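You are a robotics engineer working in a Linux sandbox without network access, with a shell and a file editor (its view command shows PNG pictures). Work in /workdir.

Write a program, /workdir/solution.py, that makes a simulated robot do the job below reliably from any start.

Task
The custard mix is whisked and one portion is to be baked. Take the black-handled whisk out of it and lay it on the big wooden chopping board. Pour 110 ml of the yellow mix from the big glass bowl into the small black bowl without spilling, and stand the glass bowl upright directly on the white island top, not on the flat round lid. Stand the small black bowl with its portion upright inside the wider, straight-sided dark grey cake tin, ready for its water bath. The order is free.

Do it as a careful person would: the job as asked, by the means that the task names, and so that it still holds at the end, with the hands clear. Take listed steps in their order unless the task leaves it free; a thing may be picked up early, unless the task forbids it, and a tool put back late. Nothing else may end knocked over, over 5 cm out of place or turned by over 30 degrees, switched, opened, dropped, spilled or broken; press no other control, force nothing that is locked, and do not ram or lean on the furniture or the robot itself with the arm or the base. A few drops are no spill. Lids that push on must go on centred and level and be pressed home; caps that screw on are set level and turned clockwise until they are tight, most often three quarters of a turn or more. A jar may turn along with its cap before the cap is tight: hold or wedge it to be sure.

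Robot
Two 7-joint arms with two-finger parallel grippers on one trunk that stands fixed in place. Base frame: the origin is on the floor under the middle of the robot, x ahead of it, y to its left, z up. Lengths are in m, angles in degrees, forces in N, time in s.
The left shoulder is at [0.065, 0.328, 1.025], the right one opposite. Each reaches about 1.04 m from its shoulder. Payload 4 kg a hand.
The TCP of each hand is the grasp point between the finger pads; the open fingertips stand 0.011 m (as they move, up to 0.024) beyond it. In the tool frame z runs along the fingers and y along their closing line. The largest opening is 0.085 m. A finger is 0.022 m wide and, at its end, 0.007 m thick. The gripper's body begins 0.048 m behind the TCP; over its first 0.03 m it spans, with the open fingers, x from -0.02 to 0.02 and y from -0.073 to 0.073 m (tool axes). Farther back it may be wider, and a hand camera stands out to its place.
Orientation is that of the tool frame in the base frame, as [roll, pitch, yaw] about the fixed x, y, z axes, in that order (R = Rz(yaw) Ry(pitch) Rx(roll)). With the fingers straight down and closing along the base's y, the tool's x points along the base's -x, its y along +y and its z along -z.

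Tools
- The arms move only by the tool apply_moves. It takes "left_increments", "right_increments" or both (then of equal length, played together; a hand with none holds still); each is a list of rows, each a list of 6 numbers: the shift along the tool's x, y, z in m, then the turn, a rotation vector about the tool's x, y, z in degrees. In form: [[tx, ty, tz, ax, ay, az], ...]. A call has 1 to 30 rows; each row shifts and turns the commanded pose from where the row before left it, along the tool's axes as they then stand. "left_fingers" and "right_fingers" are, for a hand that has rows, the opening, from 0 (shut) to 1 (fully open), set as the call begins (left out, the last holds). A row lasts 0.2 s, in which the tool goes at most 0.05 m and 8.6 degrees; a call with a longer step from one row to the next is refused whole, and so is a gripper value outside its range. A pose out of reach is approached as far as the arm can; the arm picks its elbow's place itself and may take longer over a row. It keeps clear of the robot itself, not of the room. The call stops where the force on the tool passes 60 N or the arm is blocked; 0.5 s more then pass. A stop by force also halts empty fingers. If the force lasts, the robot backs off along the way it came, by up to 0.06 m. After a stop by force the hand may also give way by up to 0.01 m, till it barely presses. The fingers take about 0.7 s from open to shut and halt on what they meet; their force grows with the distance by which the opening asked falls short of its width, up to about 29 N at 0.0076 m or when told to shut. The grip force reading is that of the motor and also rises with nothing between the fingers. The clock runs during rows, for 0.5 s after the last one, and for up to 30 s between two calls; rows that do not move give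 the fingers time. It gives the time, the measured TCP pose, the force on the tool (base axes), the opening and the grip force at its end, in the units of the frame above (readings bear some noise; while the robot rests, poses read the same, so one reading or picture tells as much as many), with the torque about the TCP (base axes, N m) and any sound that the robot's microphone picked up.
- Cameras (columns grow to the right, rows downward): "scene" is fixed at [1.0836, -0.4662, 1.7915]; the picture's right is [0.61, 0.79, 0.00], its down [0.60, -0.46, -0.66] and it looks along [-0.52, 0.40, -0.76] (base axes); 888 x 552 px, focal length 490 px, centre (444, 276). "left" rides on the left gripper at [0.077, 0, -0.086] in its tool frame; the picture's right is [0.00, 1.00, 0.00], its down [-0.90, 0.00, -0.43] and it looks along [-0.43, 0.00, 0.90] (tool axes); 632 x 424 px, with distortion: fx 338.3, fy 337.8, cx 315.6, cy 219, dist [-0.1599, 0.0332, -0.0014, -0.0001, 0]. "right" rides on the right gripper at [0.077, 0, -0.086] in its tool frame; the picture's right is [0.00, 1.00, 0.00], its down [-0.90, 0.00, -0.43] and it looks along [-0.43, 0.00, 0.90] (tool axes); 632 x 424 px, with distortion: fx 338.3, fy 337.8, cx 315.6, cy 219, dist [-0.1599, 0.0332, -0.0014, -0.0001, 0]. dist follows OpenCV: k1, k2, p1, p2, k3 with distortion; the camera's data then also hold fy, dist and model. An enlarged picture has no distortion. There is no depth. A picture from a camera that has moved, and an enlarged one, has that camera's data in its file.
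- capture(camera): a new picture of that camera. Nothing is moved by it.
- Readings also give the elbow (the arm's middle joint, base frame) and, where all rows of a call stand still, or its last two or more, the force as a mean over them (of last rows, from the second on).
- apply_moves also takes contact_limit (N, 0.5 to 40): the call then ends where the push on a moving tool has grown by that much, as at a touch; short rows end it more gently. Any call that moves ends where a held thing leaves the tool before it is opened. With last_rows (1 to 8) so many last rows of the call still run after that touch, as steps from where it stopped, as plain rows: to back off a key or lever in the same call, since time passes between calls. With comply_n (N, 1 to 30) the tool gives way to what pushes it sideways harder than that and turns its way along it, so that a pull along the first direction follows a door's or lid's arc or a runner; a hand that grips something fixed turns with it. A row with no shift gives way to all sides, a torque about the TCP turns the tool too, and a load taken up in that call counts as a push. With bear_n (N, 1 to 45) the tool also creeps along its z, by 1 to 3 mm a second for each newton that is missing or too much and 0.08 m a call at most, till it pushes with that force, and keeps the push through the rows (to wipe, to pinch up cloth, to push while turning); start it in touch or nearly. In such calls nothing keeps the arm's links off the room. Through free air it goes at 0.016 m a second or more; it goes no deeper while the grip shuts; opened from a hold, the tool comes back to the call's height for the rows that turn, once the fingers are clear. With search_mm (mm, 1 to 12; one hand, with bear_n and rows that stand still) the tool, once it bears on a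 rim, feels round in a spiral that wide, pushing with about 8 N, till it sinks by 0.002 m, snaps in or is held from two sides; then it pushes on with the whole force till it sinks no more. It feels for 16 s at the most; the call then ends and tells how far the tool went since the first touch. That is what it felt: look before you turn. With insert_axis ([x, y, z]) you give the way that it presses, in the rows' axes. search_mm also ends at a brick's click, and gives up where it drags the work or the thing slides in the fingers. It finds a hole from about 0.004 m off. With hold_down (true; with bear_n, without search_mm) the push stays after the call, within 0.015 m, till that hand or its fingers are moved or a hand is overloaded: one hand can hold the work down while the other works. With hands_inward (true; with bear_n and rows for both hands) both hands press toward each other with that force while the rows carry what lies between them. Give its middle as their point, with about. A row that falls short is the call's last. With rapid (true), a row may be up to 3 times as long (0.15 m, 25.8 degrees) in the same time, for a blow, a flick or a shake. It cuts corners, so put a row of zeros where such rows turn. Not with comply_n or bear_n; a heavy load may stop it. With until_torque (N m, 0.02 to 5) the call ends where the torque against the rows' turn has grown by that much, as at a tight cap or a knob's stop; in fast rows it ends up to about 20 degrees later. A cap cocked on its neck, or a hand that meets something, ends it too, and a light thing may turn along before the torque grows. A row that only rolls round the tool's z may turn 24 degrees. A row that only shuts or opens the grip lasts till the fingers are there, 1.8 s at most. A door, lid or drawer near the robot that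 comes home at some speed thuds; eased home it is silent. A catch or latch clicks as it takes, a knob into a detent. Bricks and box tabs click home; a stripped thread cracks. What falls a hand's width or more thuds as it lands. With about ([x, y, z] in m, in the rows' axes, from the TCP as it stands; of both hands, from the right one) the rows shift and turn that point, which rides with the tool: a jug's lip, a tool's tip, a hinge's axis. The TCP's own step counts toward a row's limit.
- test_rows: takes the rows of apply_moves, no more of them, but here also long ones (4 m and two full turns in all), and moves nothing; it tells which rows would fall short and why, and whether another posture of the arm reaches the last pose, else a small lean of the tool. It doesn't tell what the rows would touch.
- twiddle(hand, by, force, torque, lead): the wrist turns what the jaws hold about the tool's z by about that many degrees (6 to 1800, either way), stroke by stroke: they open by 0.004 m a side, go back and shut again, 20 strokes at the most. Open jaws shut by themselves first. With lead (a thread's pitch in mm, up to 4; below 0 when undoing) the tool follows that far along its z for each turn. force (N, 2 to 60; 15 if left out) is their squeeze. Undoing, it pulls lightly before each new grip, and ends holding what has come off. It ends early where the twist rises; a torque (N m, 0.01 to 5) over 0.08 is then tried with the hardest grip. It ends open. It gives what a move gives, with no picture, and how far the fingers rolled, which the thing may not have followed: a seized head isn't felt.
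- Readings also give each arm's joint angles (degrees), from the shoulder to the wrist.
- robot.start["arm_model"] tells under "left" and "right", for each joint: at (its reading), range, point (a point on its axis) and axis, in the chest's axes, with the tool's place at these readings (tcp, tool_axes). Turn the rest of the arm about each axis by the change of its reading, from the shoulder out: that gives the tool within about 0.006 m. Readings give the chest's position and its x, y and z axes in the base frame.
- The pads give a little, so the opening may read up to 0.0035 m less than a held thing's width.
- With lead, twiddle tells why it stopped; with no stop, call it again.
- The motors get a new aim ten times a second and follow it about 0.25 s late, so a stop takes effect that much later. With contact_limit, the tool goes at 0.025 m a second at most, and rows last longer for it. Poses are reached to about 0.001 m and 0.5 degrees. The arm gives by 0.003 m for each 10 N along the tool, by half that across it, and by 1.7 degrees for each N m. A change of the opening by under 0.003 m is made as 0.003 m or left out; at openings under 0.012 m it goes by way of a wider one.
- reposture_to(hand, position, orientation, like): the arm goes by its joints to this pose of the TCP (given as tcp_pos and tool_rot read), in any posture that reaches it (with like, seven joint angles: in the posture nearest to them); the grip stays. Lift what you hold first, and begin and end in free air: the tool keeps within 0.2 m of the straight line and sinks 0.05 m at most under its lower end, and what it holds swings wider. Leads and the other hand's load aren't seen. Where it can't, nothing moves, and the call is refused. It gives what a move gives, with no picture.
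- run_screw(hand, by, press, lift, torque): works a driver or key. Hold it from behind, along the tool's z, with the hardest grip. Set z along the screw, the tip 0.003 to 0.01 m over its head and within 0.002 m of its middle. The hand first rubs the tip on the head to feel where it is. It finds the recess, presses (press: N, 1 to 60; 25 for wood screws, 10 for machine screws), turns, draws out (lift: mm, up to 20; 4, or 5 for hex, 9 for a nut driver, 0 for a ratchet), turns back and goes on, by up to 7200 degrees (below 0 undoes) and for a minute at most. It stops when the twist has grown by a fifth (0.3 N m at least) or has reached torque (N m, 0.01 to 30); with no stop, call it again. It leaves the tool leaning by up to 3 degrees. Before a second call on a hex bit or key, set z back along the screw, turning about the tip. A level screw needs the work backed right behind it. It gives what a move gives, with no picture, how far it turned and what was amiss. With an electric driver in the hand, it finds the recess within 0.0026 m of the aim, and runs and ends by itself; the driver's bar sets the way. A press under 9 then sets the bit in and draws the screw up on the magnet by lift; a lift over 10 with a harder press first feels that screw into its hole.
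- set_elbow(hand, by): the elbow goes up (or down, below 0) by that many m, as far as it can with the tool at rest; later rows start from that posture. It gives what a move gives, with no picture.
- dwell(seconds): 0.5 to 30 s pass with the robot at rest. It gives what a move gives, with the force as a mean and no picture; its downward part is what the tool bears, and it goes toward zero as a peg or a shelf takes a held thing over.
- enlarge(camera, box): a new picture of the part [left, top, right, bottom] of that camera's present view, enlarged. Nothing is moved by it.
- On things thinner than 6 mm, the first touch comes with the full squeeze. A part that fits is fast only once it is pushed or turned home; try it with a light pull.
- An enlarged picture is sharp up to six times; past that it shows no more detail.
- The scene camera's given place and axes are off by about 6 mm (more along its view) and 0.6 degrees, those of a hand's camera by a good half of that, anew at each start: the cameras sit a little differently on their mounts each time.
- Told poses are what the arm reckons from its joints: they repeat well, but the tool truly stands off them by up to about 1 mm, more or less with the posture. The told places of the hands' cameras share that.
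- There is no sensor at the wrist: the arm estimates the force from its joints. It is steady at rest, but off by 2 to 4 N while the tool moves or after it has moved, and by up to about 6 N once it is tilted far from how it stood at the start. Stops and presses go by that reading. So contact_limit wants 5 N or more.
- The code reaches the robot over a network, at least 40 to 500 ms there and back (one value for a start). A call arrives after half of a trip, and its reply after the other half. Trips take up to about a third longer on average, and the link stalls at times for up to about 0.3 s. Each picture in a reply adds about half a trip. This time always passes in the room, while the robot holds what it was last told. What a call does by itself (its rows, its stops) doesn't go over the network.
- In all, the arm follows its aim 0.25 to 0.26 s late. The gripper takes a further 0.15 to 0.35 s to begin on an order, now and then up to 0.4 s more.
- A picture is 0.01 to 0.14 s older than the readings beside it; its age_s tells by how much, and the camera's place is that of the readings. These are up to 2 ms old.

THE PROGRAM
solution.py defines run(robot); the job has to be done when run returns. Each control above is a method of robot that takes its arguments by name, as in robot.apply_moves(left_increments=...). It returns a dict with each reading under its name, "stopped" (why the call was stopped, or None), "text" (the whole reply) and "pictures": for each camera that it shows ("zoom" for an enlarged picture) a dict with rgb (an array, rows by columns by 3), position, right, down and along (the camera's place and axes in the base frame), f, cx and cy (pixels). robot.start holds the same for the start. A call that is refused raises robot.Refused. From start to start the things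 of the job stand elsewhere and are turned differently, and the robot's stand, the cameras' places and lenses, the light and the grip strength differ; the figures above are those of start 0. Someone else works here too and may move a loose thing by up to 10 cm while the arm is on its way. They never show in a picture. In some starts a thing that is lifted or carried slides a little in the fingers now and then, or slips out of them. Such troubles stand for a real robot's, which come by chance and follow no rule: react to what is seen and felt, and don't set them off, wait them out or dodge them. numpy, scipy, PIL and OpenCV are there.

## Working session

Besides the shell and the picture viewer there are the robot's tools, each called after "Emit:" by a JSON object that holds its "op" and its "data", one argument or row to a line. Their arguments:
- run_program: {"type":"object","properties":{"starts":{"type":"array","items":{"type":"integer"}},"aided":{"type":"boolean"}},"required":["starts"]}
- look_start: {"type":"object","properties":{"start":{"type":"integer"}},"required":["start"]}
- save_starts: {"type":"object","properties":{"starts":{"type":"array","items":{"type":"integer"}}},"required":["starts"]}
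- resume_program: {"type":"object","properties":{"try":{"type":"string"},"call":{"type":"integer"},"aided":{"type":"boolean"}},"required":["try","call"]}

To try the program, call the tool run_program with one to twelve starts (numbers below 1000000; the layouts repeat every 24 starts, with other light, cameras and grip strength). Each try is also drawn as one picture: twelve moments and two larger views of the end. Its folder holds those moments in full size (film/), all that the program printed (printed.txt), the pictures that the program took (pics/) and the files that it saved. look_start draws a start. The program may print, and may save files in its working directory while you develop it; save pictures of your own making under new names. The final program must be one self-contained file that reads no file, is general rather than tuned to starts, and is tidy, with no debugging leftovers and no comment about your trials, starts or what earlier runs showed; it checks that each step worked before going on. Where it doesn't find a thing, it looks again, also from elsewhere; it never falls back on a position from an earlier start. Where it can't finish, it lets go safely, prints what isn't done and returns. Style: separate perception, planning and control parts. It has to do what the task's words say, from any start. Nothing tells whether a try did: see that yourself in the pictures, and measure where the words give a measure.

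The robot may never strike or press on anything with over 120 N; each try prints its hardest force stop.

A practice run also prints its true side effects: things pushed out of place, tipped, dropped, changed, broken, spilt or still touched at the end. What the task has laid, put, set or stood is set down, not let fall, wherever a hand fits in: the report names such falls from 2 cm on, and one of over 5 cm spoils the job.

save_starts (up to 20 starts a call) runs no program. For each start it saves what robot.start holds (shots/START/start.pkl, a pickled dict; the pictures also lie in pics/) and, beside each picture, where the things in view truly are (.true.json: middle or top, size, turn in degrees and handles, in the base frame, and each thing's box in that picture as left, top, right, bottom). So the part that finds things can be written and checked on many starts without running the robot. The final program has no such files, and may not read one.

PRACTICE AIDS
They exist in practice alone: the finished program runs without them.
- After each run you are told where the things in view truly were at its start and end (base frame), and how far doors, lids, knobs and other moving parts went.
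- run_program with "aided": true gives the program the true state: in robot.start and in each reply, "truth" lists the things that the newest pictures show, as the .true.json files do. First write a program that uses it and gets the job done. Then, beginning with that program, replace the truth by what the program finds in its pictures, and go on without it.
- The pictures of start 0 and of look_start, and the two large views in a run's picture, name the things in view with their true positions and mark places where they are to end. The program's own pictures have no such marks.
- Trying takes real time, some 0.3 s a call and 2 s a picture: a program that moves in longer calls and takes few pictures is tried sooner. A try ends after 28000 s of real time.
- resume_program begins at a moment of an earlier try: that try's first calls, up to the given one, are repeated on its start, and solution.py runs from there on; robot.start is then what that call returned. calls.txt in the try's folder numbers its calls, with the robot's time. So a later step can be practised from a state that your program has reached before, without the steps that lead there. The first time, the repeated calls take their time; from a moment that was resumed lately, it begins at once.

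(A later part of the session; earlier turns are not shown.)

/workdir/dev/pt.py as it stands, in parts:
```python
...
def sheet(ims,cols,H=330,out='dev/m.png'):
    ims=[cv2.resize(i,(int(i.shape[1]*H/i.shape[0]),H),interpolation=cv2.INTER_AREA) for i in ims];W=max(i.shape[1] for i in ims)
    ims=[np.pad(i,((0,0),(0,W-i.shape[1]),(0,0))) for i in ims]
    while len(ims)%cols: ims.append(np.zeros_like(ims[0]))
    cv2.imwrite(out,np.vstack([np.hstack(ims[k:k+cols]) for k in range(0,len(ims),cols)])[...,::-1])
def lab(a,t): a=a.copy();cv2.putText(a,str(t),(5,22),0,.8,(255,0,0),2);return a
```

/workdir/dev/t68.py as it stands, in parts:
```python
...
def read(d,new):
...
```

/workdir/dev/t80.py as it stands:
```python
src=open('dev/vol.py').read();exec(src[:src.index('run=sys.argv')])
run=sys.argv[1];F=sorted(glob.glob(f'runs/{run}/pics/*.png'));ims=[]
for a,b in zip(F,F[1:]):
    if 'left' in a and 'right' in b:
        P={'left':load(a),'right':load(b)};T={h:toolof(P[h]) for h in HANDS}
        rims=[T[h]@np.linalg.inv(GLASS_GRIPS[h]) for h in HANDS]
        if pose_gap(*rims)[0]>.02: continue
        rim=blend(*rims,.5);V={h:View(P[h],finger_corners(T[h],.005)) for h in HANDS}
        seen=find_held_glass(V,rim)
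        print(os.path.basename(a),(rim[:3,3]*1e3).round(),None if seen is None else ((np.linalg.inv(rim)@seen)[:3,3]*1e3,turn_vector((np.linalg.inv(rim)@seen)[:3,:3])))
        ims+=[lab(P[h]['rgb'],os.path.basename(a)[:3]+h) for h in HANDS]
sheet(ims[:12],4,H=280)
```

View /workdir/dev/m.png

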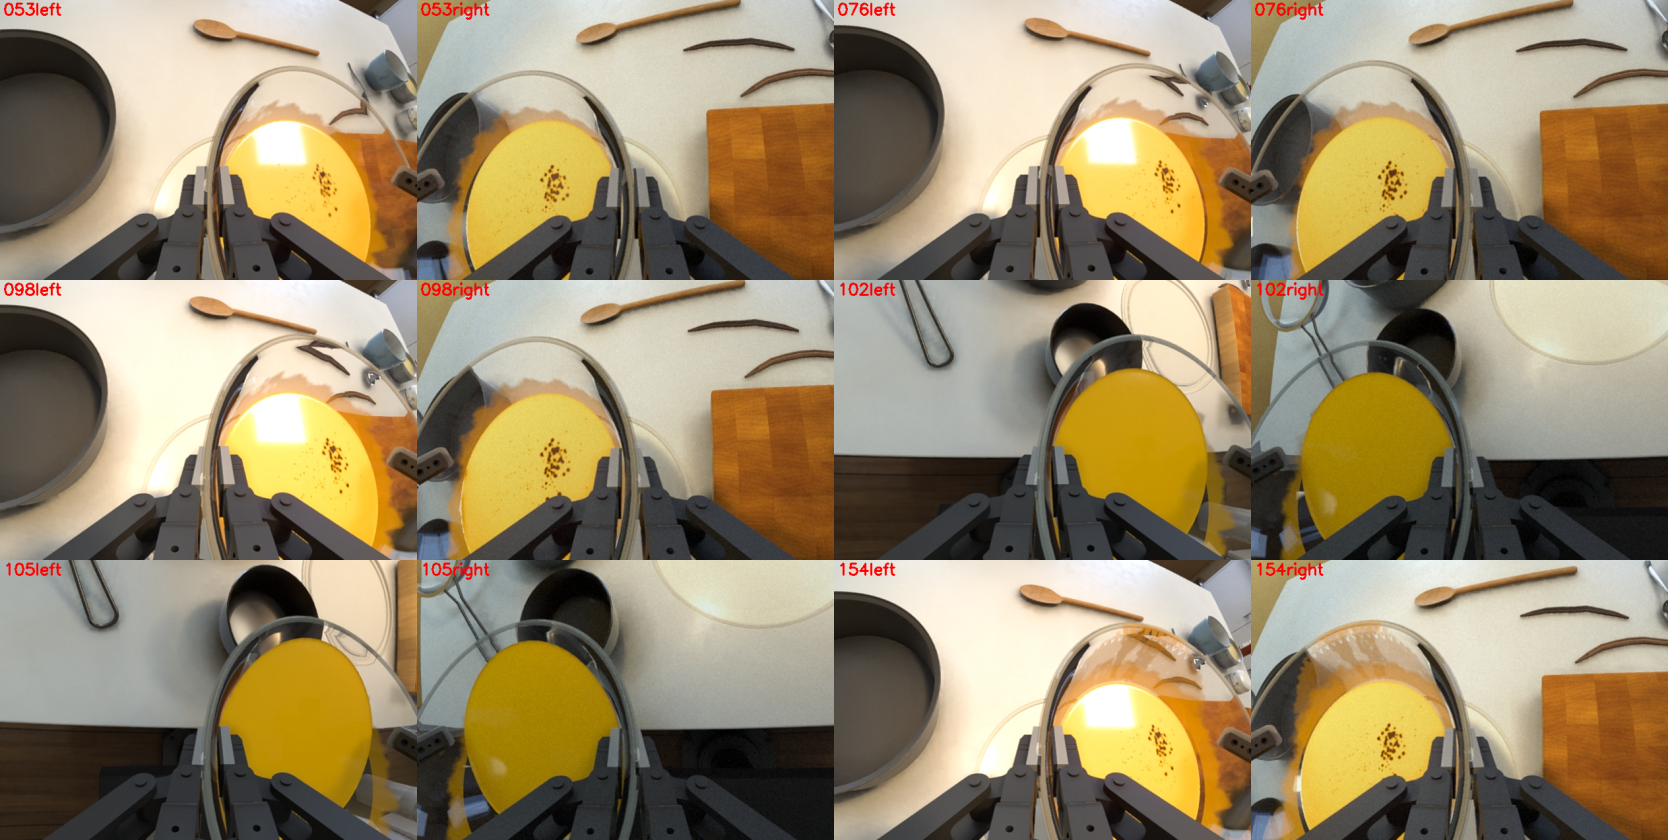

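Emit:
{"op": "run_program", "data": {
  "starts": [12,13,14,15,16,17,18,19,20,21,22,23]
}}

```text
start 12: the program ran to its end; ended at 248 s after 117 calls; force stops 0; side effects: none; picture: runs/020_start12/film.png
truly, at the start (base frame, m): whisk middle [0.472, 0.078, 0.999], turned 11.0 degrees; big chopping board top [0.512, -0.272, 0.959], turned 90.0 degrees; glass mixing bowl middle [0.547, 0.088, 0.96], turned 90.0 degrees; black bowl middle [0.433, 0.317, 0.945], turned -91.0 degrees; island top [0.73, 0.07, 0.91], turned 90.0 degrees; cake tin top [0.64, 0.36, 0.914], turned 90.0 degrees; bowl lid middle [0.532, 0.086, 0.915], turned 90.0 degrees; chopping board middle [0.512, -0.272, 0.935], turned 89.0 degrees; spent vanilla pod middle [0.724, -0.201, 0.912], turned 94.0 degrees; cake tin middle [0.64, 0.36, 0.947], turned 90.0 degrees; sieve middle [0.575, 0.581, 0.932], turned -153.0 degrees; split vanilla pod middle [0.795, -0.129, 0.912], turned 82.0 degrees
truly, at the end (base frame, m): whisk middle [0.506, -0.27, 0.983], turned -58.0 degrees; big chopping board top [0.512, -0.272, 0.959], turned 90.0 degrees; glass mixing bowl middle [0.764, 0.039, 0.957], turned 90.0 degrees; black bowl middle [0.649, 0.359, 0.949], turned -86.0 degrees; island top [0.73, 0.07, 0.91], turned 90.0 degrees; cake tin top [0.642, 0.353, 0.914], turned 91.0 degrees; chopping board middle [0.512, -0.272, 0.935], turned 89.0 degrees; sieve middle [0.575, 0.581, 0.932], turned -153.0 degrees; cake tin middle [0.642, 0.353, 0.947], turned 91.0 degrees; measuring jug middle [0.567, -0.538, 0.969], turned -5.0 degrees; bowl lid middle [0.532, 0.086, 0.915], turned 90.0 degrees; spent vanilla pod middle [0.724, -0.201, 0.912], turned 94.0 degrees
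truly, parts that move: kitchen timer dial turns from 0 (shut) to 355 (open) degrees: 0 at the start, 0 to 0 on the way, 0 at the end

start 13: the program ran to its end; ended at 224 s after 143 calls; force stops 0; side effects: none; picture: runs/020_start13/film.png
truly, at the start (base frame, m): whisk middle [0.472, 0.078, 0.999], turned 11.0 degrees; big chopping board top [0.512, -0.272, 0.959], turned 90.0 degrees; glass mixing bowl middle [0.547, 0.088, 0.96], turned 90.0 degrees; black bowl middle [0.341, 0.32, 0.945], turned 87.0 degrees; island top [0.73, 0.07, 0.91], turned 90.0 degrees; cake tin top [0.64, 0.36, 0.914], turned 90.0 degrees; bowl lid middle [0.532, 0.086, 0.915], turned 90.0 degrees; chopping board middle [0.512, -0.272, 0.935], turned 89.0 degrees; cake tin middle [0.64, 0.36, 0.947], turned 90.0 degrees; sieve middle [0.575, 0.582, 0.932], turned -153.0 degrees
truly, at the end (base frame, m): whisk middle [0.508, -0.276, 0.983], turned -55.0 degrees; big chopping board top [0.512, -0.272, 0.959], turned 90.0 degrees; glass mixing bowl middle [0.773, 0.058, 0.957], turned 90.0 degrees; black bowl middle [0.643, 0.357, 0.949], turned 83.0 degrees; island top [0.73, 0.07, 0.91], turned 90.0 degrees; cake tin top [0.641, 0.354, 0.914], turned 90.0 degrees; chopping board middle [0.512, -0.272, 0.935], turned 89.0 degrees; sieve middle [0.575, 0.582, 0.932], turned -153.0 degrees; cake tin middle [0.641, 0.354, 0.947], turned 90.0 degrees; measuring jug middle [0.567, -0.538, 0.969], turned -5.0 degrees; bowl lid middle [0.532, 0.086, 0.915], turned 90.0 degrees; spent vanilla pod middle [0.724, -0.201, 0.912], turned 94.0 degrees
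truly, parts that move: kitchen timer dial turns from 0 (shut) to 355 (open) degrees: 0 at the start, 0 to 0 on the way, 0 at the end

start 14: the program ran to its end; ended at 210 s after 138 calls; force stops 0; side effects: none; picture: runs/020_start14/film.png
truly, at the start (base frame, m): whisk middle [0.522, 0.028, 0.999], turned 11.0 degrees; big chopping board top [0.562, -0.322, 0.959], turned 90.0 degrees; glass mixing bowl middle [0.597, 0.038, 0.96], turned 90.0 degrees; black bowl middle [0.382, 0.274, 0.945], turned 93.0 degrees; island top [0.78, 0.02, 0.91], turned 90.0 degrees; cake tin top [0.69, 0.31, 0.914], turned 90.0 degrees; bowl lid middle [0.582, 0.036, 0.915], turned 90.0 degrees; chopping board middle [0.562, -0.322, 0.935], turned 89.0 degrees; cake tin middle [0.69, 0.31, 0.947], turned 90.0 degrees; sieve middle [0.625, 0.532, 0.932], turned -153.0 degrees
truly, at the end (base frame, m): whisk middle [0.546, -0.324, 0.983], turned -55.0 degrees; big chopping board top [0.562, -0.322, 0.959], turned 90.0 degrees; glass mixing bowl middle [0.815, -0.012, 0.957], turned 91.0 degrees; black bowl middle [0.695, 0.305, 0.949], turned 96.0 degrees; island top [0.78, 0.02, 0.91], turned 90.0 degrees; cake tin top [0.691, 0.304, 0.914], turned 90.0 degrees; chopping board middle [0.562, -0.322, 0.935], turned 89.0 degrees; sieve middle [0.625, 0.532, 0.932], turned -153.0 degrees; cake tin middle [0.691, 0.304, 0.947], turned 90.0 degrees
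truly, parts that move: kitchen timer dial turns from 0 (shut) to 355 (open) degrees: 0 at the start, 0 to 0 on the way, 0 at the end

start 15: the program ran to its end; ended at 220 s after 146 calls; force stops 0; side effects: none; picture: runs/020_start15/film.png
truly, at the start (base frame, m): whisk middle [0.572, 0.028, 0.999], turned 11.0 degrees; big chopping board top [0.612, -0.322, 0.959], turned 90.0 degrees; glass mixing bowl middle [0.647, 0.038, 0.96], turned 90.0 degrees; black bowl middle [0.477, 0.269, 0.945], turned -90.0 degrees; island top [0.83, 0.02, 0.91], turned 90.0 degrees; cake tin top [0.74, 0.31, 0.914], turned 90.0 degrees; bowl lid middle [0.632, 0.036, 0.915], turned 90.0 degrees; chopping board middle [0.612, -0.322, 0.935], turned 89.0 degrees; cake tin middle [0.74, 0.31, 0.947], turned 90.0 degrees; sieve middle [0.675, 0.531, 0.932], turned -153.0 degrees
truly, at the end (base frame, m): whisk middle [0.617, -0.319, 0.983], turned -58.0 degrees; big chopping board top [0.612, -0.322, 0.959], turned 90.0 degrees; glass mixing bowl middle [0.866, -0.014, 0.957], turned 90.0 degrees; black bowl middle [0.747, 0.305, 0.949], turned -93.0 degrees; island top [0.83, 0.02, 0.91], turned 90.0 degrees; cake tin top [0.74, 0.31, 0.914], turned 90.0 degrees; chopping board middle [0.612, -0.322, 0.935], turned 89.0 degrees; sieve middle [0.675, 0.531, 0.932], turned -153.0 degrees; cake tin middle [0.74, 0.31, 0.947], turned 90.0 degrees
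truly, parts that move: kitchen timer dial turns from 0 (shut) to 355 (open) degrees: 0 at the start, 0 to 0 on the way, 0 at the end

start 16: the program ran to its end; ended at 219 s after 148 calls; force stops 0; side effects: none; picture: runs/020_start16/film.png
truly, at the start (base frame, m): whisk middle [0.522, -0.022, 0.999], turned 11.0 degrees; big chopping board top [0.562, -0.372, 0.959], turned 90.0 degrees; glass mixing bowl middle [0.597, -0.012, 0.96], turned 90.0 degrees; black bowl middle [0.427, 0.208, 0.945], turned 85.0 degrees; island top [0.78, -0.03, 0.91], turned 90.0 degrees; cake tin top [0.69, 0.26, 0.914], turned 90.0 degrees; bowl lid middle [0.582, -0.014, 0.915], turned 90.0 degrees; sieve middle [0.625, 0.481, 0.932], turned -153.0 degrees; cake tin middle [0.69, 0.26, 0.947], turned 90.0 degrees; chopping board middle [0.562, -0.372, 0.935], turned 89.0 degrees
truly, at the end (base frame, m): whisk middle [0.551, -0.368, 0.983], turned -56.0 degrees; big chopping board top [0.562, -0.372, 0.959], turned 90.0 degrees; glass mixing bowl middle [0.815, -0.062, 0.957], turned 91.0 degrees; black bowl middle [0.699, 0.262, 0.949], turned 67.0 degrees; cake tin top [0.69, 0.26, 0.914], turned 90.0 degrees; chopping board middle [0.562, -0.372, 0.935], turned 89.0 degrees; sieve middle [0.625, 0.481, 0.932], turned -153.0 degrees; cake tin middle [0.69, 0.26, 0.947], turned 90.0 degrees; bowl lid middle [0.582, -0.013, 0.915], turned 90.0 degrees
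truly, parts that move: kitchen timer dial turns from 0 (shut) to 355 (open) degrees: 0 at the start, 0 to 0 on the way, 0 at the end

start 17: the program ran to its end; ended at 228 s after 145 calls; force stops 0; side effects: none; picture: runs/020_start17/film.png
truly, at the start (base frame, m): whisk middle [0.522, 0.028, 0.999], turned 11.0 degrees; big chopping board top [0.562, -0.322, 0.959], turned 90.0 degrees; glass mixing bowl middle [0.597, 0.038, 0.96], turned 90.0 degrees; black bowl middle [0.498, 0.268, 0.945], turned -104.0 degrees; island top [0.78, 0.02, 0.91], turned 90.0 degrees; cake tin top [0.69, 0.31, 0.914], turned 90.0 degrees; bowl lid middle [0.582, 0.036, 0.915], turned 90.0 degrees; chopping board middle [0.562, -0.322, 0.935], turned 89.0 degrees; cake tin middle [0.69, 0.31, 0.947], turned 90.0 degrees; sieve middle [0.625, 0.531, 0.932], turned -153.0 degrees
truly, at the end (base frame, m): whisk middle [0.555, -0.322, 0.983], turned -55.0 degrees; big chopping board top [0.562, -0.322, 0.959], turned 90.0 degrees; glass mixing bowl middle [0.816, -0.014, 0.957], turned 89.0 degrees; black bowl middle [0.693, 0.313, 0.949], turned -105.0 degrees; island top [0.78, 0.02, 0.91], turned 90.0 degrees; cake tin top [0.69, 0.309, 0.914], turned 90.0 degrees; chopping board middle [0.562, -0.322, 0.935], turned 89.0 degrees; sieve middle [0.625, 0.531, 0.932], turned -153.0 degrees; cake tin middle [0.69, 0.309, 0.947], turned 90.0 degrees
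truly, parts that move: kitchen timer dial turns from 0 (shut) to 355 (open) degrees: 0 at the start, 0 to 0 on the way, 0 at the end

start 18: the program ran to its end; ended at 216 s after 137 calls; force stops 0; side effects: none; picture: runs/020_start18/film.png
truly, at the start (base frame, m): whisk middle [0.522, 0.028, 0.999], turned 11.0 degrees; big chopping board top [0.562, -0.322, 0.959], turned 90.0 degrees; glass mixing bowl middle [0.597, 0.038, 0.96], turned 90.0 degrees; black bowl middle [0.51, 0.272, 0.945], turned -89.0 degrees; island top [0.78, 0.02, 0.91], turned 90.0 degrees; cake tin top [0.69, 0.31, 0.914], turned 90.0 degrees; bowl lid middle [0.582, 0.036, 0.915], turned 90.0 degrees; chopping board middle [0.562, -0.322, 0.935], turned 89.0 degrees; sieve middle [0.625, 0.531, 0.932], turned -153.0 degrees; cake tin middle [0.69, 0.31, 0.947], turned 90.0 degrees
truly, at the end (base frame, m): whisk middle [0.551, -0.32, 0.983], turned -59.0 degrees; big chopping board top [0.562, -0.322, 0.959], turned 90.0 degrees; glass mixing bowl middle [0.815, -0.007, 0.957], turned 89.0 degrees; black bowl middle [0.698, 0.313, 0.949], turned -85.0 degrees; island top [0.78, 0.02, 0.91], turned 90.0 degrees; cake tin top [0.69, 0.309, 0.914], turned 90.0 degrees; chopping board middle [0.562, -0.322, 0.935], turned 89.0 degrees; sieve middle [0.625, 0.531, 0.932], turned -153.0 degrees; cake tin middle [0.69, 0.309, 0.947], turned 90.0 degrees
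truly, parts that move: kitchen timer dial turns from 0 (shut) to 355 (open) degrees: 0 at the start, 0 to 0 on the way, 0 at the end

start 19: the program ran to its end; ended at 234 s after 122 calls; force stops 0; side effects: none; picture: runs/020_start19/film.png
truly, at the start (base frame, m): whisk middle [0.522, 0.028, 0.999], turned 11.0 degrees; big chopping board top [0.562, -0.322, 0.959], turned 90.0 degrees; glass mixing bowl middle [0.597, 0.038, 0.96], turned 90.0 degrees; black bowl middle [0.492, 0.281, 0.945], turned -3.0 degrees; island top [0.78, 0.02, 0.91], turned 90.0 degrees; cake tin top [0.69, 0.31, 0.914], turned 90.0 degrees; bowl lid middle [0.582, 0.036, 0.915], turned 90.0 degrees; cake tin middle [0.69, 0.31, 0.947], turned 90.0 degrees; sieve middle [0.625, 0.531, 0.932], turned -153.0 degrees
truly, at the end (base frame, m): whisk middle [0.55, -0.328, 0.983], turned -56.0 degrees; big chopping board top [0.562, -0.322, 0.959], turned 90.0 degrees; glass mixing bowl middle [0.815, -0.014, 0.957], turned 90.0 degrees; black bowl middle [0.698, 0.311, 0.949], turned -9.0 degrees; island top [0.78, 0.02, 0.91], turned 90.0 degrees; cake tin top [0.69, 0.309, 0.914], turned 90.0 degrees; chopping board middle [0.562, -0.322, 0.935], turned 89.0 degrees; sieve middle [0.625, 0.531, 0.932], turned -153.0 degrees; cake tin middle [0.69, 0.309, 0.947], turned 90.0 degrees
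truly, parts that move: kitchen timer dial turns from 0 (shut) to 355 (open) degrees: 0 at the start, 0 to 0 on the way, 0 at the end

start 20: the program ran to its end; ended at 220 s after 129 calls; force stops 0; side effects: none; picture: runs/020_start20/film.png
truly, at the start (base frame, m): whisk middle [0.572, 0.028, 0.999], turned 11.0 degrees; big chopping board top [0.612, -0.322, 0.959], turned 90.0 degrees; glass mixing bowl middle [0.647, 0.038, 0.96], turned 90.0 degrees; black bowl middle [0.464, 0.258, 0.945], turned 100.0 degrees; island top [0.83, 0.02, 0.91], turned 90.0 degrees; cake tin top [0.74, 0.31, 0.914], turned 90.0 degrees; bowl lid middle [0.632, 0.036, 0.915], turned 90.0 degrees; chopping board middle [0.612, -0.322, 0.935], turned 89.0 degrees
truly, at the end (base frame, m): whisk middle [0.607, -0.315, 0.983], turned -58.0 degrees; big chopping board top [0.612, -0.322, 0.959], turned 90.0 degrees; glass mixing bowl middle [0.867, -0.019, 0.957], turned 90.0 degrees; black bowl middle [0.75, 0.31, 0.949], turned 93.0 degrees; island top [0.83, 0.02, 0.91], turned 90.0 degrees; cake tin top [0.74, 0.309, 0.914], turned 90.0 degrees; chopping board middle [0.612, -0.322, 0.935], turned 89.0 degrees; sieve middle [0.675, 0.531, 0.932], turned -153.0 degrees; cake tin middle [0.74, 0.309, 0.947], turned 90.0 degrees
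truly, parts that move: kitchen timer dial turns from 0 (shut) to 355 (open) degrees: 0 at the start, 0 to 0 on the way, 0 at the end

start 21: the program ran to its end; ended at 240 s after 166 calls; force stops 0; side effects: none; picture: runs/020_start21/film.png
truly, at the start (base frame, m): whisk middle [0.522, 0.028, 0.999], turned 11.0 degrees; big chopping board top [0.562, -0.322, 0.959], turned 90.0 degrees; glass mixing bowl middle [0.597, 0.038, 0.96], turned 90.0 degrees; black bowl middle [0.452, 0.272, 0.945], turned 10.0 degrees; island top [0.78, 0.02, 0.91], turned 90.0 degrees; cake tin top [0.69, 0.31, 0.914], turned 90.0 degrees; bowl lid middle [0.582, 0.036, 0.915], turned 90.0 degrees; chopping board middle [0.562, -0.322, 0.935], turned 89.0 degrees; sieve middle [0.625, 0.531, 0.932], turned -153.0 degrees; cake tin middle [0.69, 0.31, 0.947], turned 90.0 degrees
truly, at the end (base frame, m): whisk middle [0.56, -0.325, 0.983], turned -56.0 degrees; big chopping board top [0.562, -0.322, 0.959], turned 90.0 degrees; glass mixing bowl middle [0.816, -0.012, 0.957], turned 91.0 degrees; black bowl middle [0.696, 0.308, 0.949], turned 6.0 degrees; island top [0.78, 0.02, 0.91], turned 90.0 degrees; cake tin top [0.69, 0.31, 0.914], turned 90.0 degrees; chopping board middle [0.562, -0.322, 0.935], turned 89.0 degrees; sieve middle [0.625, 0.531, 0.932], turned -153.0 degrees; cake tin middle [0.69, 0.31, 0.947], turned 90.0 degrees
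truly, parts that move: kitchen timer dial turns from 0 (shut) to 355 (open) degrees: 0 at the start, 0 to 0 on the way, 0 at the end

start 22: the program ran to its end; ended at 219 s after 129 calls; force stops 0; side effects: none; picture: runs/020_start22/film.png
truly, at the start (base frame, m): whisk middle [0.472, -0.022, 0.999], turned 11.0 degrees; big chopping board top [0.512, -0.372, 0.959], turned 90.0 degrees; glass mixing bowl middle [0.547, -0.012, 0.96], turned 90.0 degrees; black bowl middle [0.365, 0.218, 0.945], turned 8.0 degrees; island top [0.73, -0.03, 0.91], turned 90.0 degrees; cake tin top [0.64, 0.26, 0.914], turned 90.0 degrees; bowl lid middle [0.532, -0.014, 0.915], turned 90.0 degrees; chopping board middle [0.512, -0.372, 0.935], turned 89.0 degrees; cake tin middle [0.64, 0.26, 0.947], turned 90.0 degrees; sieve middle [0.575, 0.481, 0.932], turned -153.0 degrees
truly, at the end (base frame, m): whisk middle [0.506, -0.369, 0.983], turned -55.0 degrees; big chopping board top [0.512, -0.372, 0.959], turned 90.0 degrees; glass mixing bowl middle [0.765, -0.063, 0.957], turned 90.0 degrees; black bowl middle [0.644, 0.262, 0.949], turned 9.0 degrees; island top [0.73, -0.03, 0.91], turned 90.0 degrees; cake tin top [0.64, 0.258, 0.914], turned 90.0 degrees; chopping board middle [0.512, -0.372, 0.935], turned 89.0 degrees; sieve middle [0.575, 0.481, 0.932], turned -153.0 degrees; cake tin middle [0.64, 0.258, 0.947], turned 90.0 degrees; bowl lid middle [0.532, -0.014, 0.915], turned 90.0 degrees; spent vanilla pod middle [0.724, -0.301, 0.912], turned 94.0 degrees
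truly, parts that move: kitchen timer dial turns from 0 (shut) to 355 (open) degrees: 0 at the start, 0 to 0 on the way, 0 at the end

start 23: the program ran to its end; ended at 308 s after 190 calls; force stops 0; side effects: none; picture: runs/020_start23/film.png
truly, at the start (base frame, m): whisk middle [0.472, 0.028, 0.999], turned 11.0 degrees; big chopping board top [0.512, -0.322, 0.959], turned 90.0 degrees; glass mixing bowl middle [0.547, 0.038, 0.96], turned 90.0 degrees; black bowl middle [0.353, 0.26, 0.945], turned -102.0 degrees; island top [0.73, 0.02, 0.91], turned 90.0 degrees; cake tin top [0.64, 0.31, 0.914], turned 90.0 degrees; bowl lid middle [0.532, 0.036, 0.915], turned 90.0 degrees; chopping board middle [0.512, -0.322, 0.935], turned 89.0 degrees; cake tin middle [0.64, 0.31, 0.947], turned 90.0 degrees
truly, at the end (base frame, m): whisk middle [0.511, -0.316, 0.983], turned -59.0 degrees; big chopping board top [0.512, -0.322, 0.959], turned 90.0 degrees; glass mixing bowl middle [0.766, -0.018, 0.957], turned 89.0 degrees; black bowl middle [0.644, 0.31, 0.949], turned -127.0 degrees; island top [0.73, 0.02, 0.91], turned 90.0 degrees; cake tin top [0.64, 0.31, 0.914], turned 90.0 degrees; chopping board middle [0.512, -0.322, 0.935], turned 89.0 degrees; sieve middle [0.575, 0.532, 0.932], turned -153.0 degrees; cake tin middle [0.64, 0.31, 0.947], turned 90.0 degrees; bowl lid middle [0.532, 0.036, 0.915], turned 90.0 degrees; measuring jug middle [0.567, -0.588, 0.969], turned -5.0 degrees; spent vanilla pod middle [0.724, -0.251, 0.912], turned 94.0 degrees
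truly, parts that move: kitchen timer dial turns from 0 (shut) to 355 (open) degrees: 0 at the start, 0 to 0 on the way, 0 at the end
```

```bash
cd /workdir; for s in $(seq 12 23); do echo -n "$s:[$(cat runs/020_start$s/printed.txt)] "; done; echo; python3 dev/vol2.py 020 $(seq 12 23) 2>/dev/null; cp dev/m.png dev/m0.png; for s in $(seq 12 23); do echo "== $s"; python3 dev/t80.py 020_start$s | awk '{print}' | sed 's/array//g' | cut -c1-100; done; ls runs/020_start12/film; python3 - <<'EOF'
exec(open('/workdir/dev/pt.py').read())
for k,S in ((1,range(12,18)),(2,range(18,24))):
    ims=[]
    for s in S:
        f=sorted(glob.glob(f'/workdir/runs/020_start{s}/film/*'));f=[x for x in f if x.endswith(('png','jpg'))]
        a=cv2.imread(f'/workdir/runs/020_start{s}/film.png')[600:,:640,::-1];ims.append(lab(np.ascontiguousarray(a),s))
    sheet(ims,3,H=400,out=f'/workdir/dev/m{k}.png')
EOF
```

```text
12:[] 13:[] 14:[] 15:[] 16:[] 17:[] 18:[] 19:[] 20:[] 21:[] 22:[] 23:[] 
12 126_l 111 (dz +10.1 oval 0.7% n 105/75 ok 0.78) 127_r 121 (dz +5.5 oval 1.8% n 101/48 ok 0.80)
13 148_l 109 (dz +5.1 oval 1.4% n 93/79 ok 0.78) 149_r 117 (dz +5.7 oval 1.1% n 99/46 ok 0.76)
14 142_l 113 (dz +1.8 oval 0.6% n 95/70 ok 0.77) 143_r poor
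15 152_l 120 (dz +4.8 oval 0.6% n 96/60 ok 0.79) 153_r poor
16 152_l 119 (dz +1.6 oval 0.5% n 102/72 ok 0.73) 153_r 118 (dz +5.2 oval 0.3% n 107/52 ok 0.77)
17 152_l 113 (dz +5.1 oval 0.7% n 101/73 ok 0.79) 153_r poor
18 143_l 115 (dz +7.1 oval 0.7% n 103/74 ok 0.85) 144_r poor
19 128_l 111 (dz +9.9 oval 0.6% n 97/68 ok 0.73) 129_r poor
20 133_l 111 (dz +1.0 oval 0.5% n 94/67 ok 0.73)
21 144_l 112 (dz +7.1 oval 0.7% n 103/75 ok 0.72) 145_r poor 172_l 112 (dz +7.1 oval 0.6% n 107/74 ok 0.73) 173_r 120 (dz +15.1 oval 1.5% n 100/43 ok 0.77)
22 135_l 110 (dz -0.3 oval 0.5% n 99/74 ok 0.73) 136_r 114 (dz +3.9 oval 0.9% n 108/57 ok 0.74)
23 148_l 118 (dz +9.5 oval 0.4% n 93/67 ok 0.76) 149_r 117 (dz +3.7 oval 0.5% n 92/52 ok 0.78) 201_l 119 (dz +9.3 oval 0.3% n 97/67 ok 0.76) 202_r 116 (dz +3.1 oval 1.0% n 108/65 ok 0.72)
== 12
055_left.png [ 545.   86. 1103.] (([ 1.8, -2.1, -0.7]), ([-0.5, -0.5,  0. ]))
060_left.png [ 306.  320. 1101.] (([ 1.9, -2.2,  0.9]), ([-0.1,  0.4, -0. ]))
063_left.png [ 305.  317. 1093.] (([ 0.9, -1.9,  4.1]), ([-1.5,  1.3, -0.1]))
099_left.png [ 546.   85. 1102.] (([ 1.2, -2.1,  2.6]), ([-0.1,  1. , -0. ]))
103_left.png [ 546.   85. 1102.] (([ 1.2, -2. ,  1.6]), ([ 0.1,  0.4, -0. ]))
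108_left.png [ 762.   41. 1102.] (([ 1.2, -1.8,  6.2]), ([-1.5,  2.6, -0. ]))
== 13
052_left.png [ 542.   85. 1100.] (([ 2.5,  1.7, -0.9]), ([-0.7, -1.1, -0. ]))
056_left.png [ 248.  233. 1103.] (([3.9, 1.1, 0.4]), ([-0.7, -0.1, -0. ]))
059_left.png [ 250.  230. 1092.] (([2.1, 1.9, 0.8]), ([-1.1, -0.4, -0. ]))
122_left.png [ 543.   87. 1104.] (([ 2.8,  1.4, -0.9]), ([-0.9, -1.3, -0. ]))
125_left.png [ 543.   87. 1104.] (([ 1.3, -2.9, -1.6]), ([-0.1, -1.9, -0. ]))
129_left.png [ 768.   58. 1102.] (([ 2.8,  1.3, -0.9]), ([-0.2, -1.5, -0. ]))
== 14
052_left.png [ 594.   38. 1103.] (([ 0.3,  0.7, -6.4]), ([-0.2, -0.4, -0. ]))
056_left.png [ 255.  239. 1104.] (([-1.2, -0.6, -4.7]), ([-0.1, -0. , -0. ]))
059_left.png [ 257.  241. 1094.] (([-1.1,  3.1,  1.8]), ([-2.4,  3.1, -0.1]))
116_left.png [ 595.   37. 1101.] (([ 1.7,  0.9, -4.3]), ([ 0.1,  0.5, -0. ]))
119_left.png [ 595.   37. 1101.] (([ 1.7,  0.9, -4.3]), ([ 0.1,  0.5, -0. ]))
123_left.png [ 811.  -11. 1101.] (([-1.4, -1. ,  1.3]), ([-0.6,  1.7, -0. ]))
== 15
054_left.png [ 645.   38. 1102.] (([-1.9, -4.2,  2.4]), ([-1.3, -1.8, -0. ]))
058_left.png [ 343.  265. 1103.] (([-4.5, -2. ,  3.7]), ([ 0.4, -0.2,  0. ]))
061_left.png [ 349.  268. 1092.] (([-4.9, -2.1,  1.2]), ([ 0.2, -1.8,  0. ]))
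125_left.png [ 645.   38. 1102.] (([-1.1, -4.7,  1.5]), ([-1.2, -2.7, -0.1]))
128_left.png [ 645.   39. 1102.] (([-3.6, -2.3,  2.3]), ([ 0.2, -1. ,  0. ]))
132_left.png [ 863.  -13. 1102.] (([-3.9, -1.9,  1.7]), ([ 0.5, -1.7,  0. ]))
== 16
052_left.png [ 597.   -8. 1102.] (([0.9, 1.9, 0.5]), ([-0.9, -0.7,  0. ]))
056_left.png [ 300.  207. 1104.] (([-1.5, -0.8,  0.5]), ([-0.6, -1.4,  0. ]))
059_left.png [ 299.  211. 1095.] (([-1.8, -1.1,  1.5]), ([-0.7, -0.9,  0. ]))
125_left.png [ 595.  -11. 1102.] (([-1.8, -0.8,  0.9]), ([-0.6, -1.5,  0. ]))
128_left.png [ 595.  -11. 1102.] (([-1.8, -0.8,  1.6]), ([-0.6, -1. ,  0. ]))
132_left.png [ 816.  -60. 1103.] (([-1.8, -0.9, -0.2]), ([-0.5, -2. , -0. ]))
== 17
065_left.png [ 592.   44. 1102.] (([-2.8,  3.8, -0.3]), ([-0.7,  0. , -0. ]))
069_left.png [ 371.  266. 1108.] (([-1.3,  4.6, -1.2]), ([-0.5,  1.2, -0. ]))
072_left.png [ 370.  268. 1099.] (([-3.7,  3.2, -3.6]), ([-0.3, -0.8, -0. ]))
126_left.png [ 594.   36. 1106.] (([-1. ,  3.6, -1.5]), ([0.5, 2.4, 0. ]))
129_left.png [ 594.   36. 1106.] (([-1.3,  3.8, -1.8]), ([ 0.7,  2.1, -0. ]))
133_left.png [ 811.  -13. 1108.] (([-1.3,  4.2, -1.8]), ([ 0.2,  2.1, -0. ]))
== 18
054_left.png [ 596.   40. 1099.] (([ 0.8,  1.9, -1.7]), ([-0.3,  0.3,  0. ]))
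058_left.png [ 386.  272. 1104.] (([ 4.3,  1.7, -1. ]), ([-1.3, -2.8,  0. ]))
061_left.png [ 382.  273. 1094.] (([-2.9, -1.1,  1.7]), ([-1. ,  0.1, -0. ]))
117_left.png [ 595.   38. 1100.] (([ 0.1,  1.6, -0.6]), ([-0.3, -0. ,  0. ]))
120_left.png [ 595.   38. 1100.] (([-1.8,  0. ,  2.8]), ([-0.8,  0.8, -0. ]))
124_left.png [ 817.   -5. 1101.] (([-4.4, -1.8,  0.8]), ([-1.2, -0.8,  0. ]))
== 19
055_left.png [ 598.   38. 1097.] (([-1. , -1.7, -2.3]), ([-0.7,  1. , -0. ]))
059_left.png [ 369.  276. 1107.] (([-2. ,  1.6,  5.7]), ([ 0.1, -0.4,  0. ]))
062_left.png [ 368.  283. 1092.] (([-1.7, -2.9, -6.8]), ([-2.6, -5.9,  0. ]))
102_left.png [ 597.   36. 1101.] (([-1.7, -1.6, -1.3]), ([-1.2,  1.2, -0. ]))
105_left.png [ 597.   36. 1101.] (([-1.7, -1.6, -1.3]), ([-1.2,  1.2, -0. ]))
109_left.png [ 816.  -13. 1101.] (([ -0.6,  -1.8, -13.7]), ([-1.8,  0.5, -0. ]))
== 20
053_left.png [ 648.   37. 1096.] (([-1.4, -2.5, -3.6]), ([-0.9,  1. , -0. ]))
057_left.png [ 332.  257. 1107.] (([-0.8,  1.5, -3.2]), ([-2.3,  1.5, -0. ]))
060_left.png [ 340.  259. 1093.] (([-5. , -4.8, -3.7]), ([-1. , -0.1,  0. ]))
107_left.png [ 649.   37. 1100.] (([-1.8, -2.1, -1.5]), ([-1.3,  2. , -0. ]))
110_left.png [ 649.   37. 1101.] (([-5.4, -4.6, -3.6]), ([-1.7, -0.7, -0. ]))
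114_left.png [ 870.  -18. 1101.] (([-1.6, -2. , -3.4]), ([-1.6,  0.4, -0. ]))
== 21
052_left.png [ 593.   41. 1102.] (([0. , 0.1, 3.8]), ([ 0.4, -2.7, -0. ]))
056_left.png [ 326.  273. 1103.] (([-1.8,  2.4, -3. ]), ([-1.7,  0.6,  0. ]))
059_left.png [ 329.  274. 1101.] (([-1.8,  2.2, -3.1]), ([-1.4,  0.5, -0. ]))
118_left.png [ 596.   40. 1113.] (([-0.3, -2.5, -4.1]), ([-2.2, -1.4, -0. ]))
121_left.png [ 596.   40. 1113.] (([-0.3, -2.8, -3.7]), ([-2.1, -1.1, -0.1]))
125_left.png [ 814.   -7. 1112.] (([-0.7,  2.2, -5.5]), ([-2.2,  1.7,  0. ]))
== 22
053_left.png [ 545.   -9. 1099.] (([ 2.3,  1.5, -1.4]), ([ 0.2, -0.6, -0. ]))
057_left.png [ 234.  187. 1104.] (([-1.8,  3.2, -0.6]), ([1.3, 0.9, 0. ]))
060_left.png [ 239.  187. 1094.] (([-2.2,  3.8,  0.1]), ([1.1, 1. , 0. ]))
109_left.png [ 545.  -11. 1103.] (([ 2.5,  1.5, -1.1]), ([ 0.3, -1. , -0. ]))
112_left.png [ 545.  -11. 1103.] (([ 2.5,  1.5, -1.1]), ([ 0.3, -1. , -0. ]))
116_left.png [ 764.  -61. 1103.] (([ 1.2,  0.9, -4.6]), ([-0.1,  0.1, -0. ]))
== 23
053_left.png [ 544.   39. 1097.] (([ 0.9, -0.6,  2.1]), ([-1.1,  0.2, -0. ]))
057_left.png [ 239.  192. 1105.] (([ 1.7,  0. , -1.4]), ([-1.1,  1.6,  0. ]))
060_left.png [ 240.  195. 1097.] (([ 2.1,  0.3, -1.3]), ([-1.1,  1.7, -0. ]))
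121_left.png [ 544.   36. 1105.] (([ 0.9, -0.2, -1.6]), ([-1.1,  1.5, -0. ]))
124_left.png [ 544.   36. 1105.] (([ 0.8, -0.2, -2.3]), ([-1.2,  1.1,  0. ]))
128_left.png [ 764.  -17. 1105.] (([ 0.6,  0.1, -4.3]), ([-0.9,  1.7, -0. ]))
00_0s.png
01_33s.png
02_51s.png
03_68s.png
04_84s.png
05_102s.png
06_124s.png
07_148s.png
08_166s.png
09_195s.png
10_222s.png
11_248s.png
```

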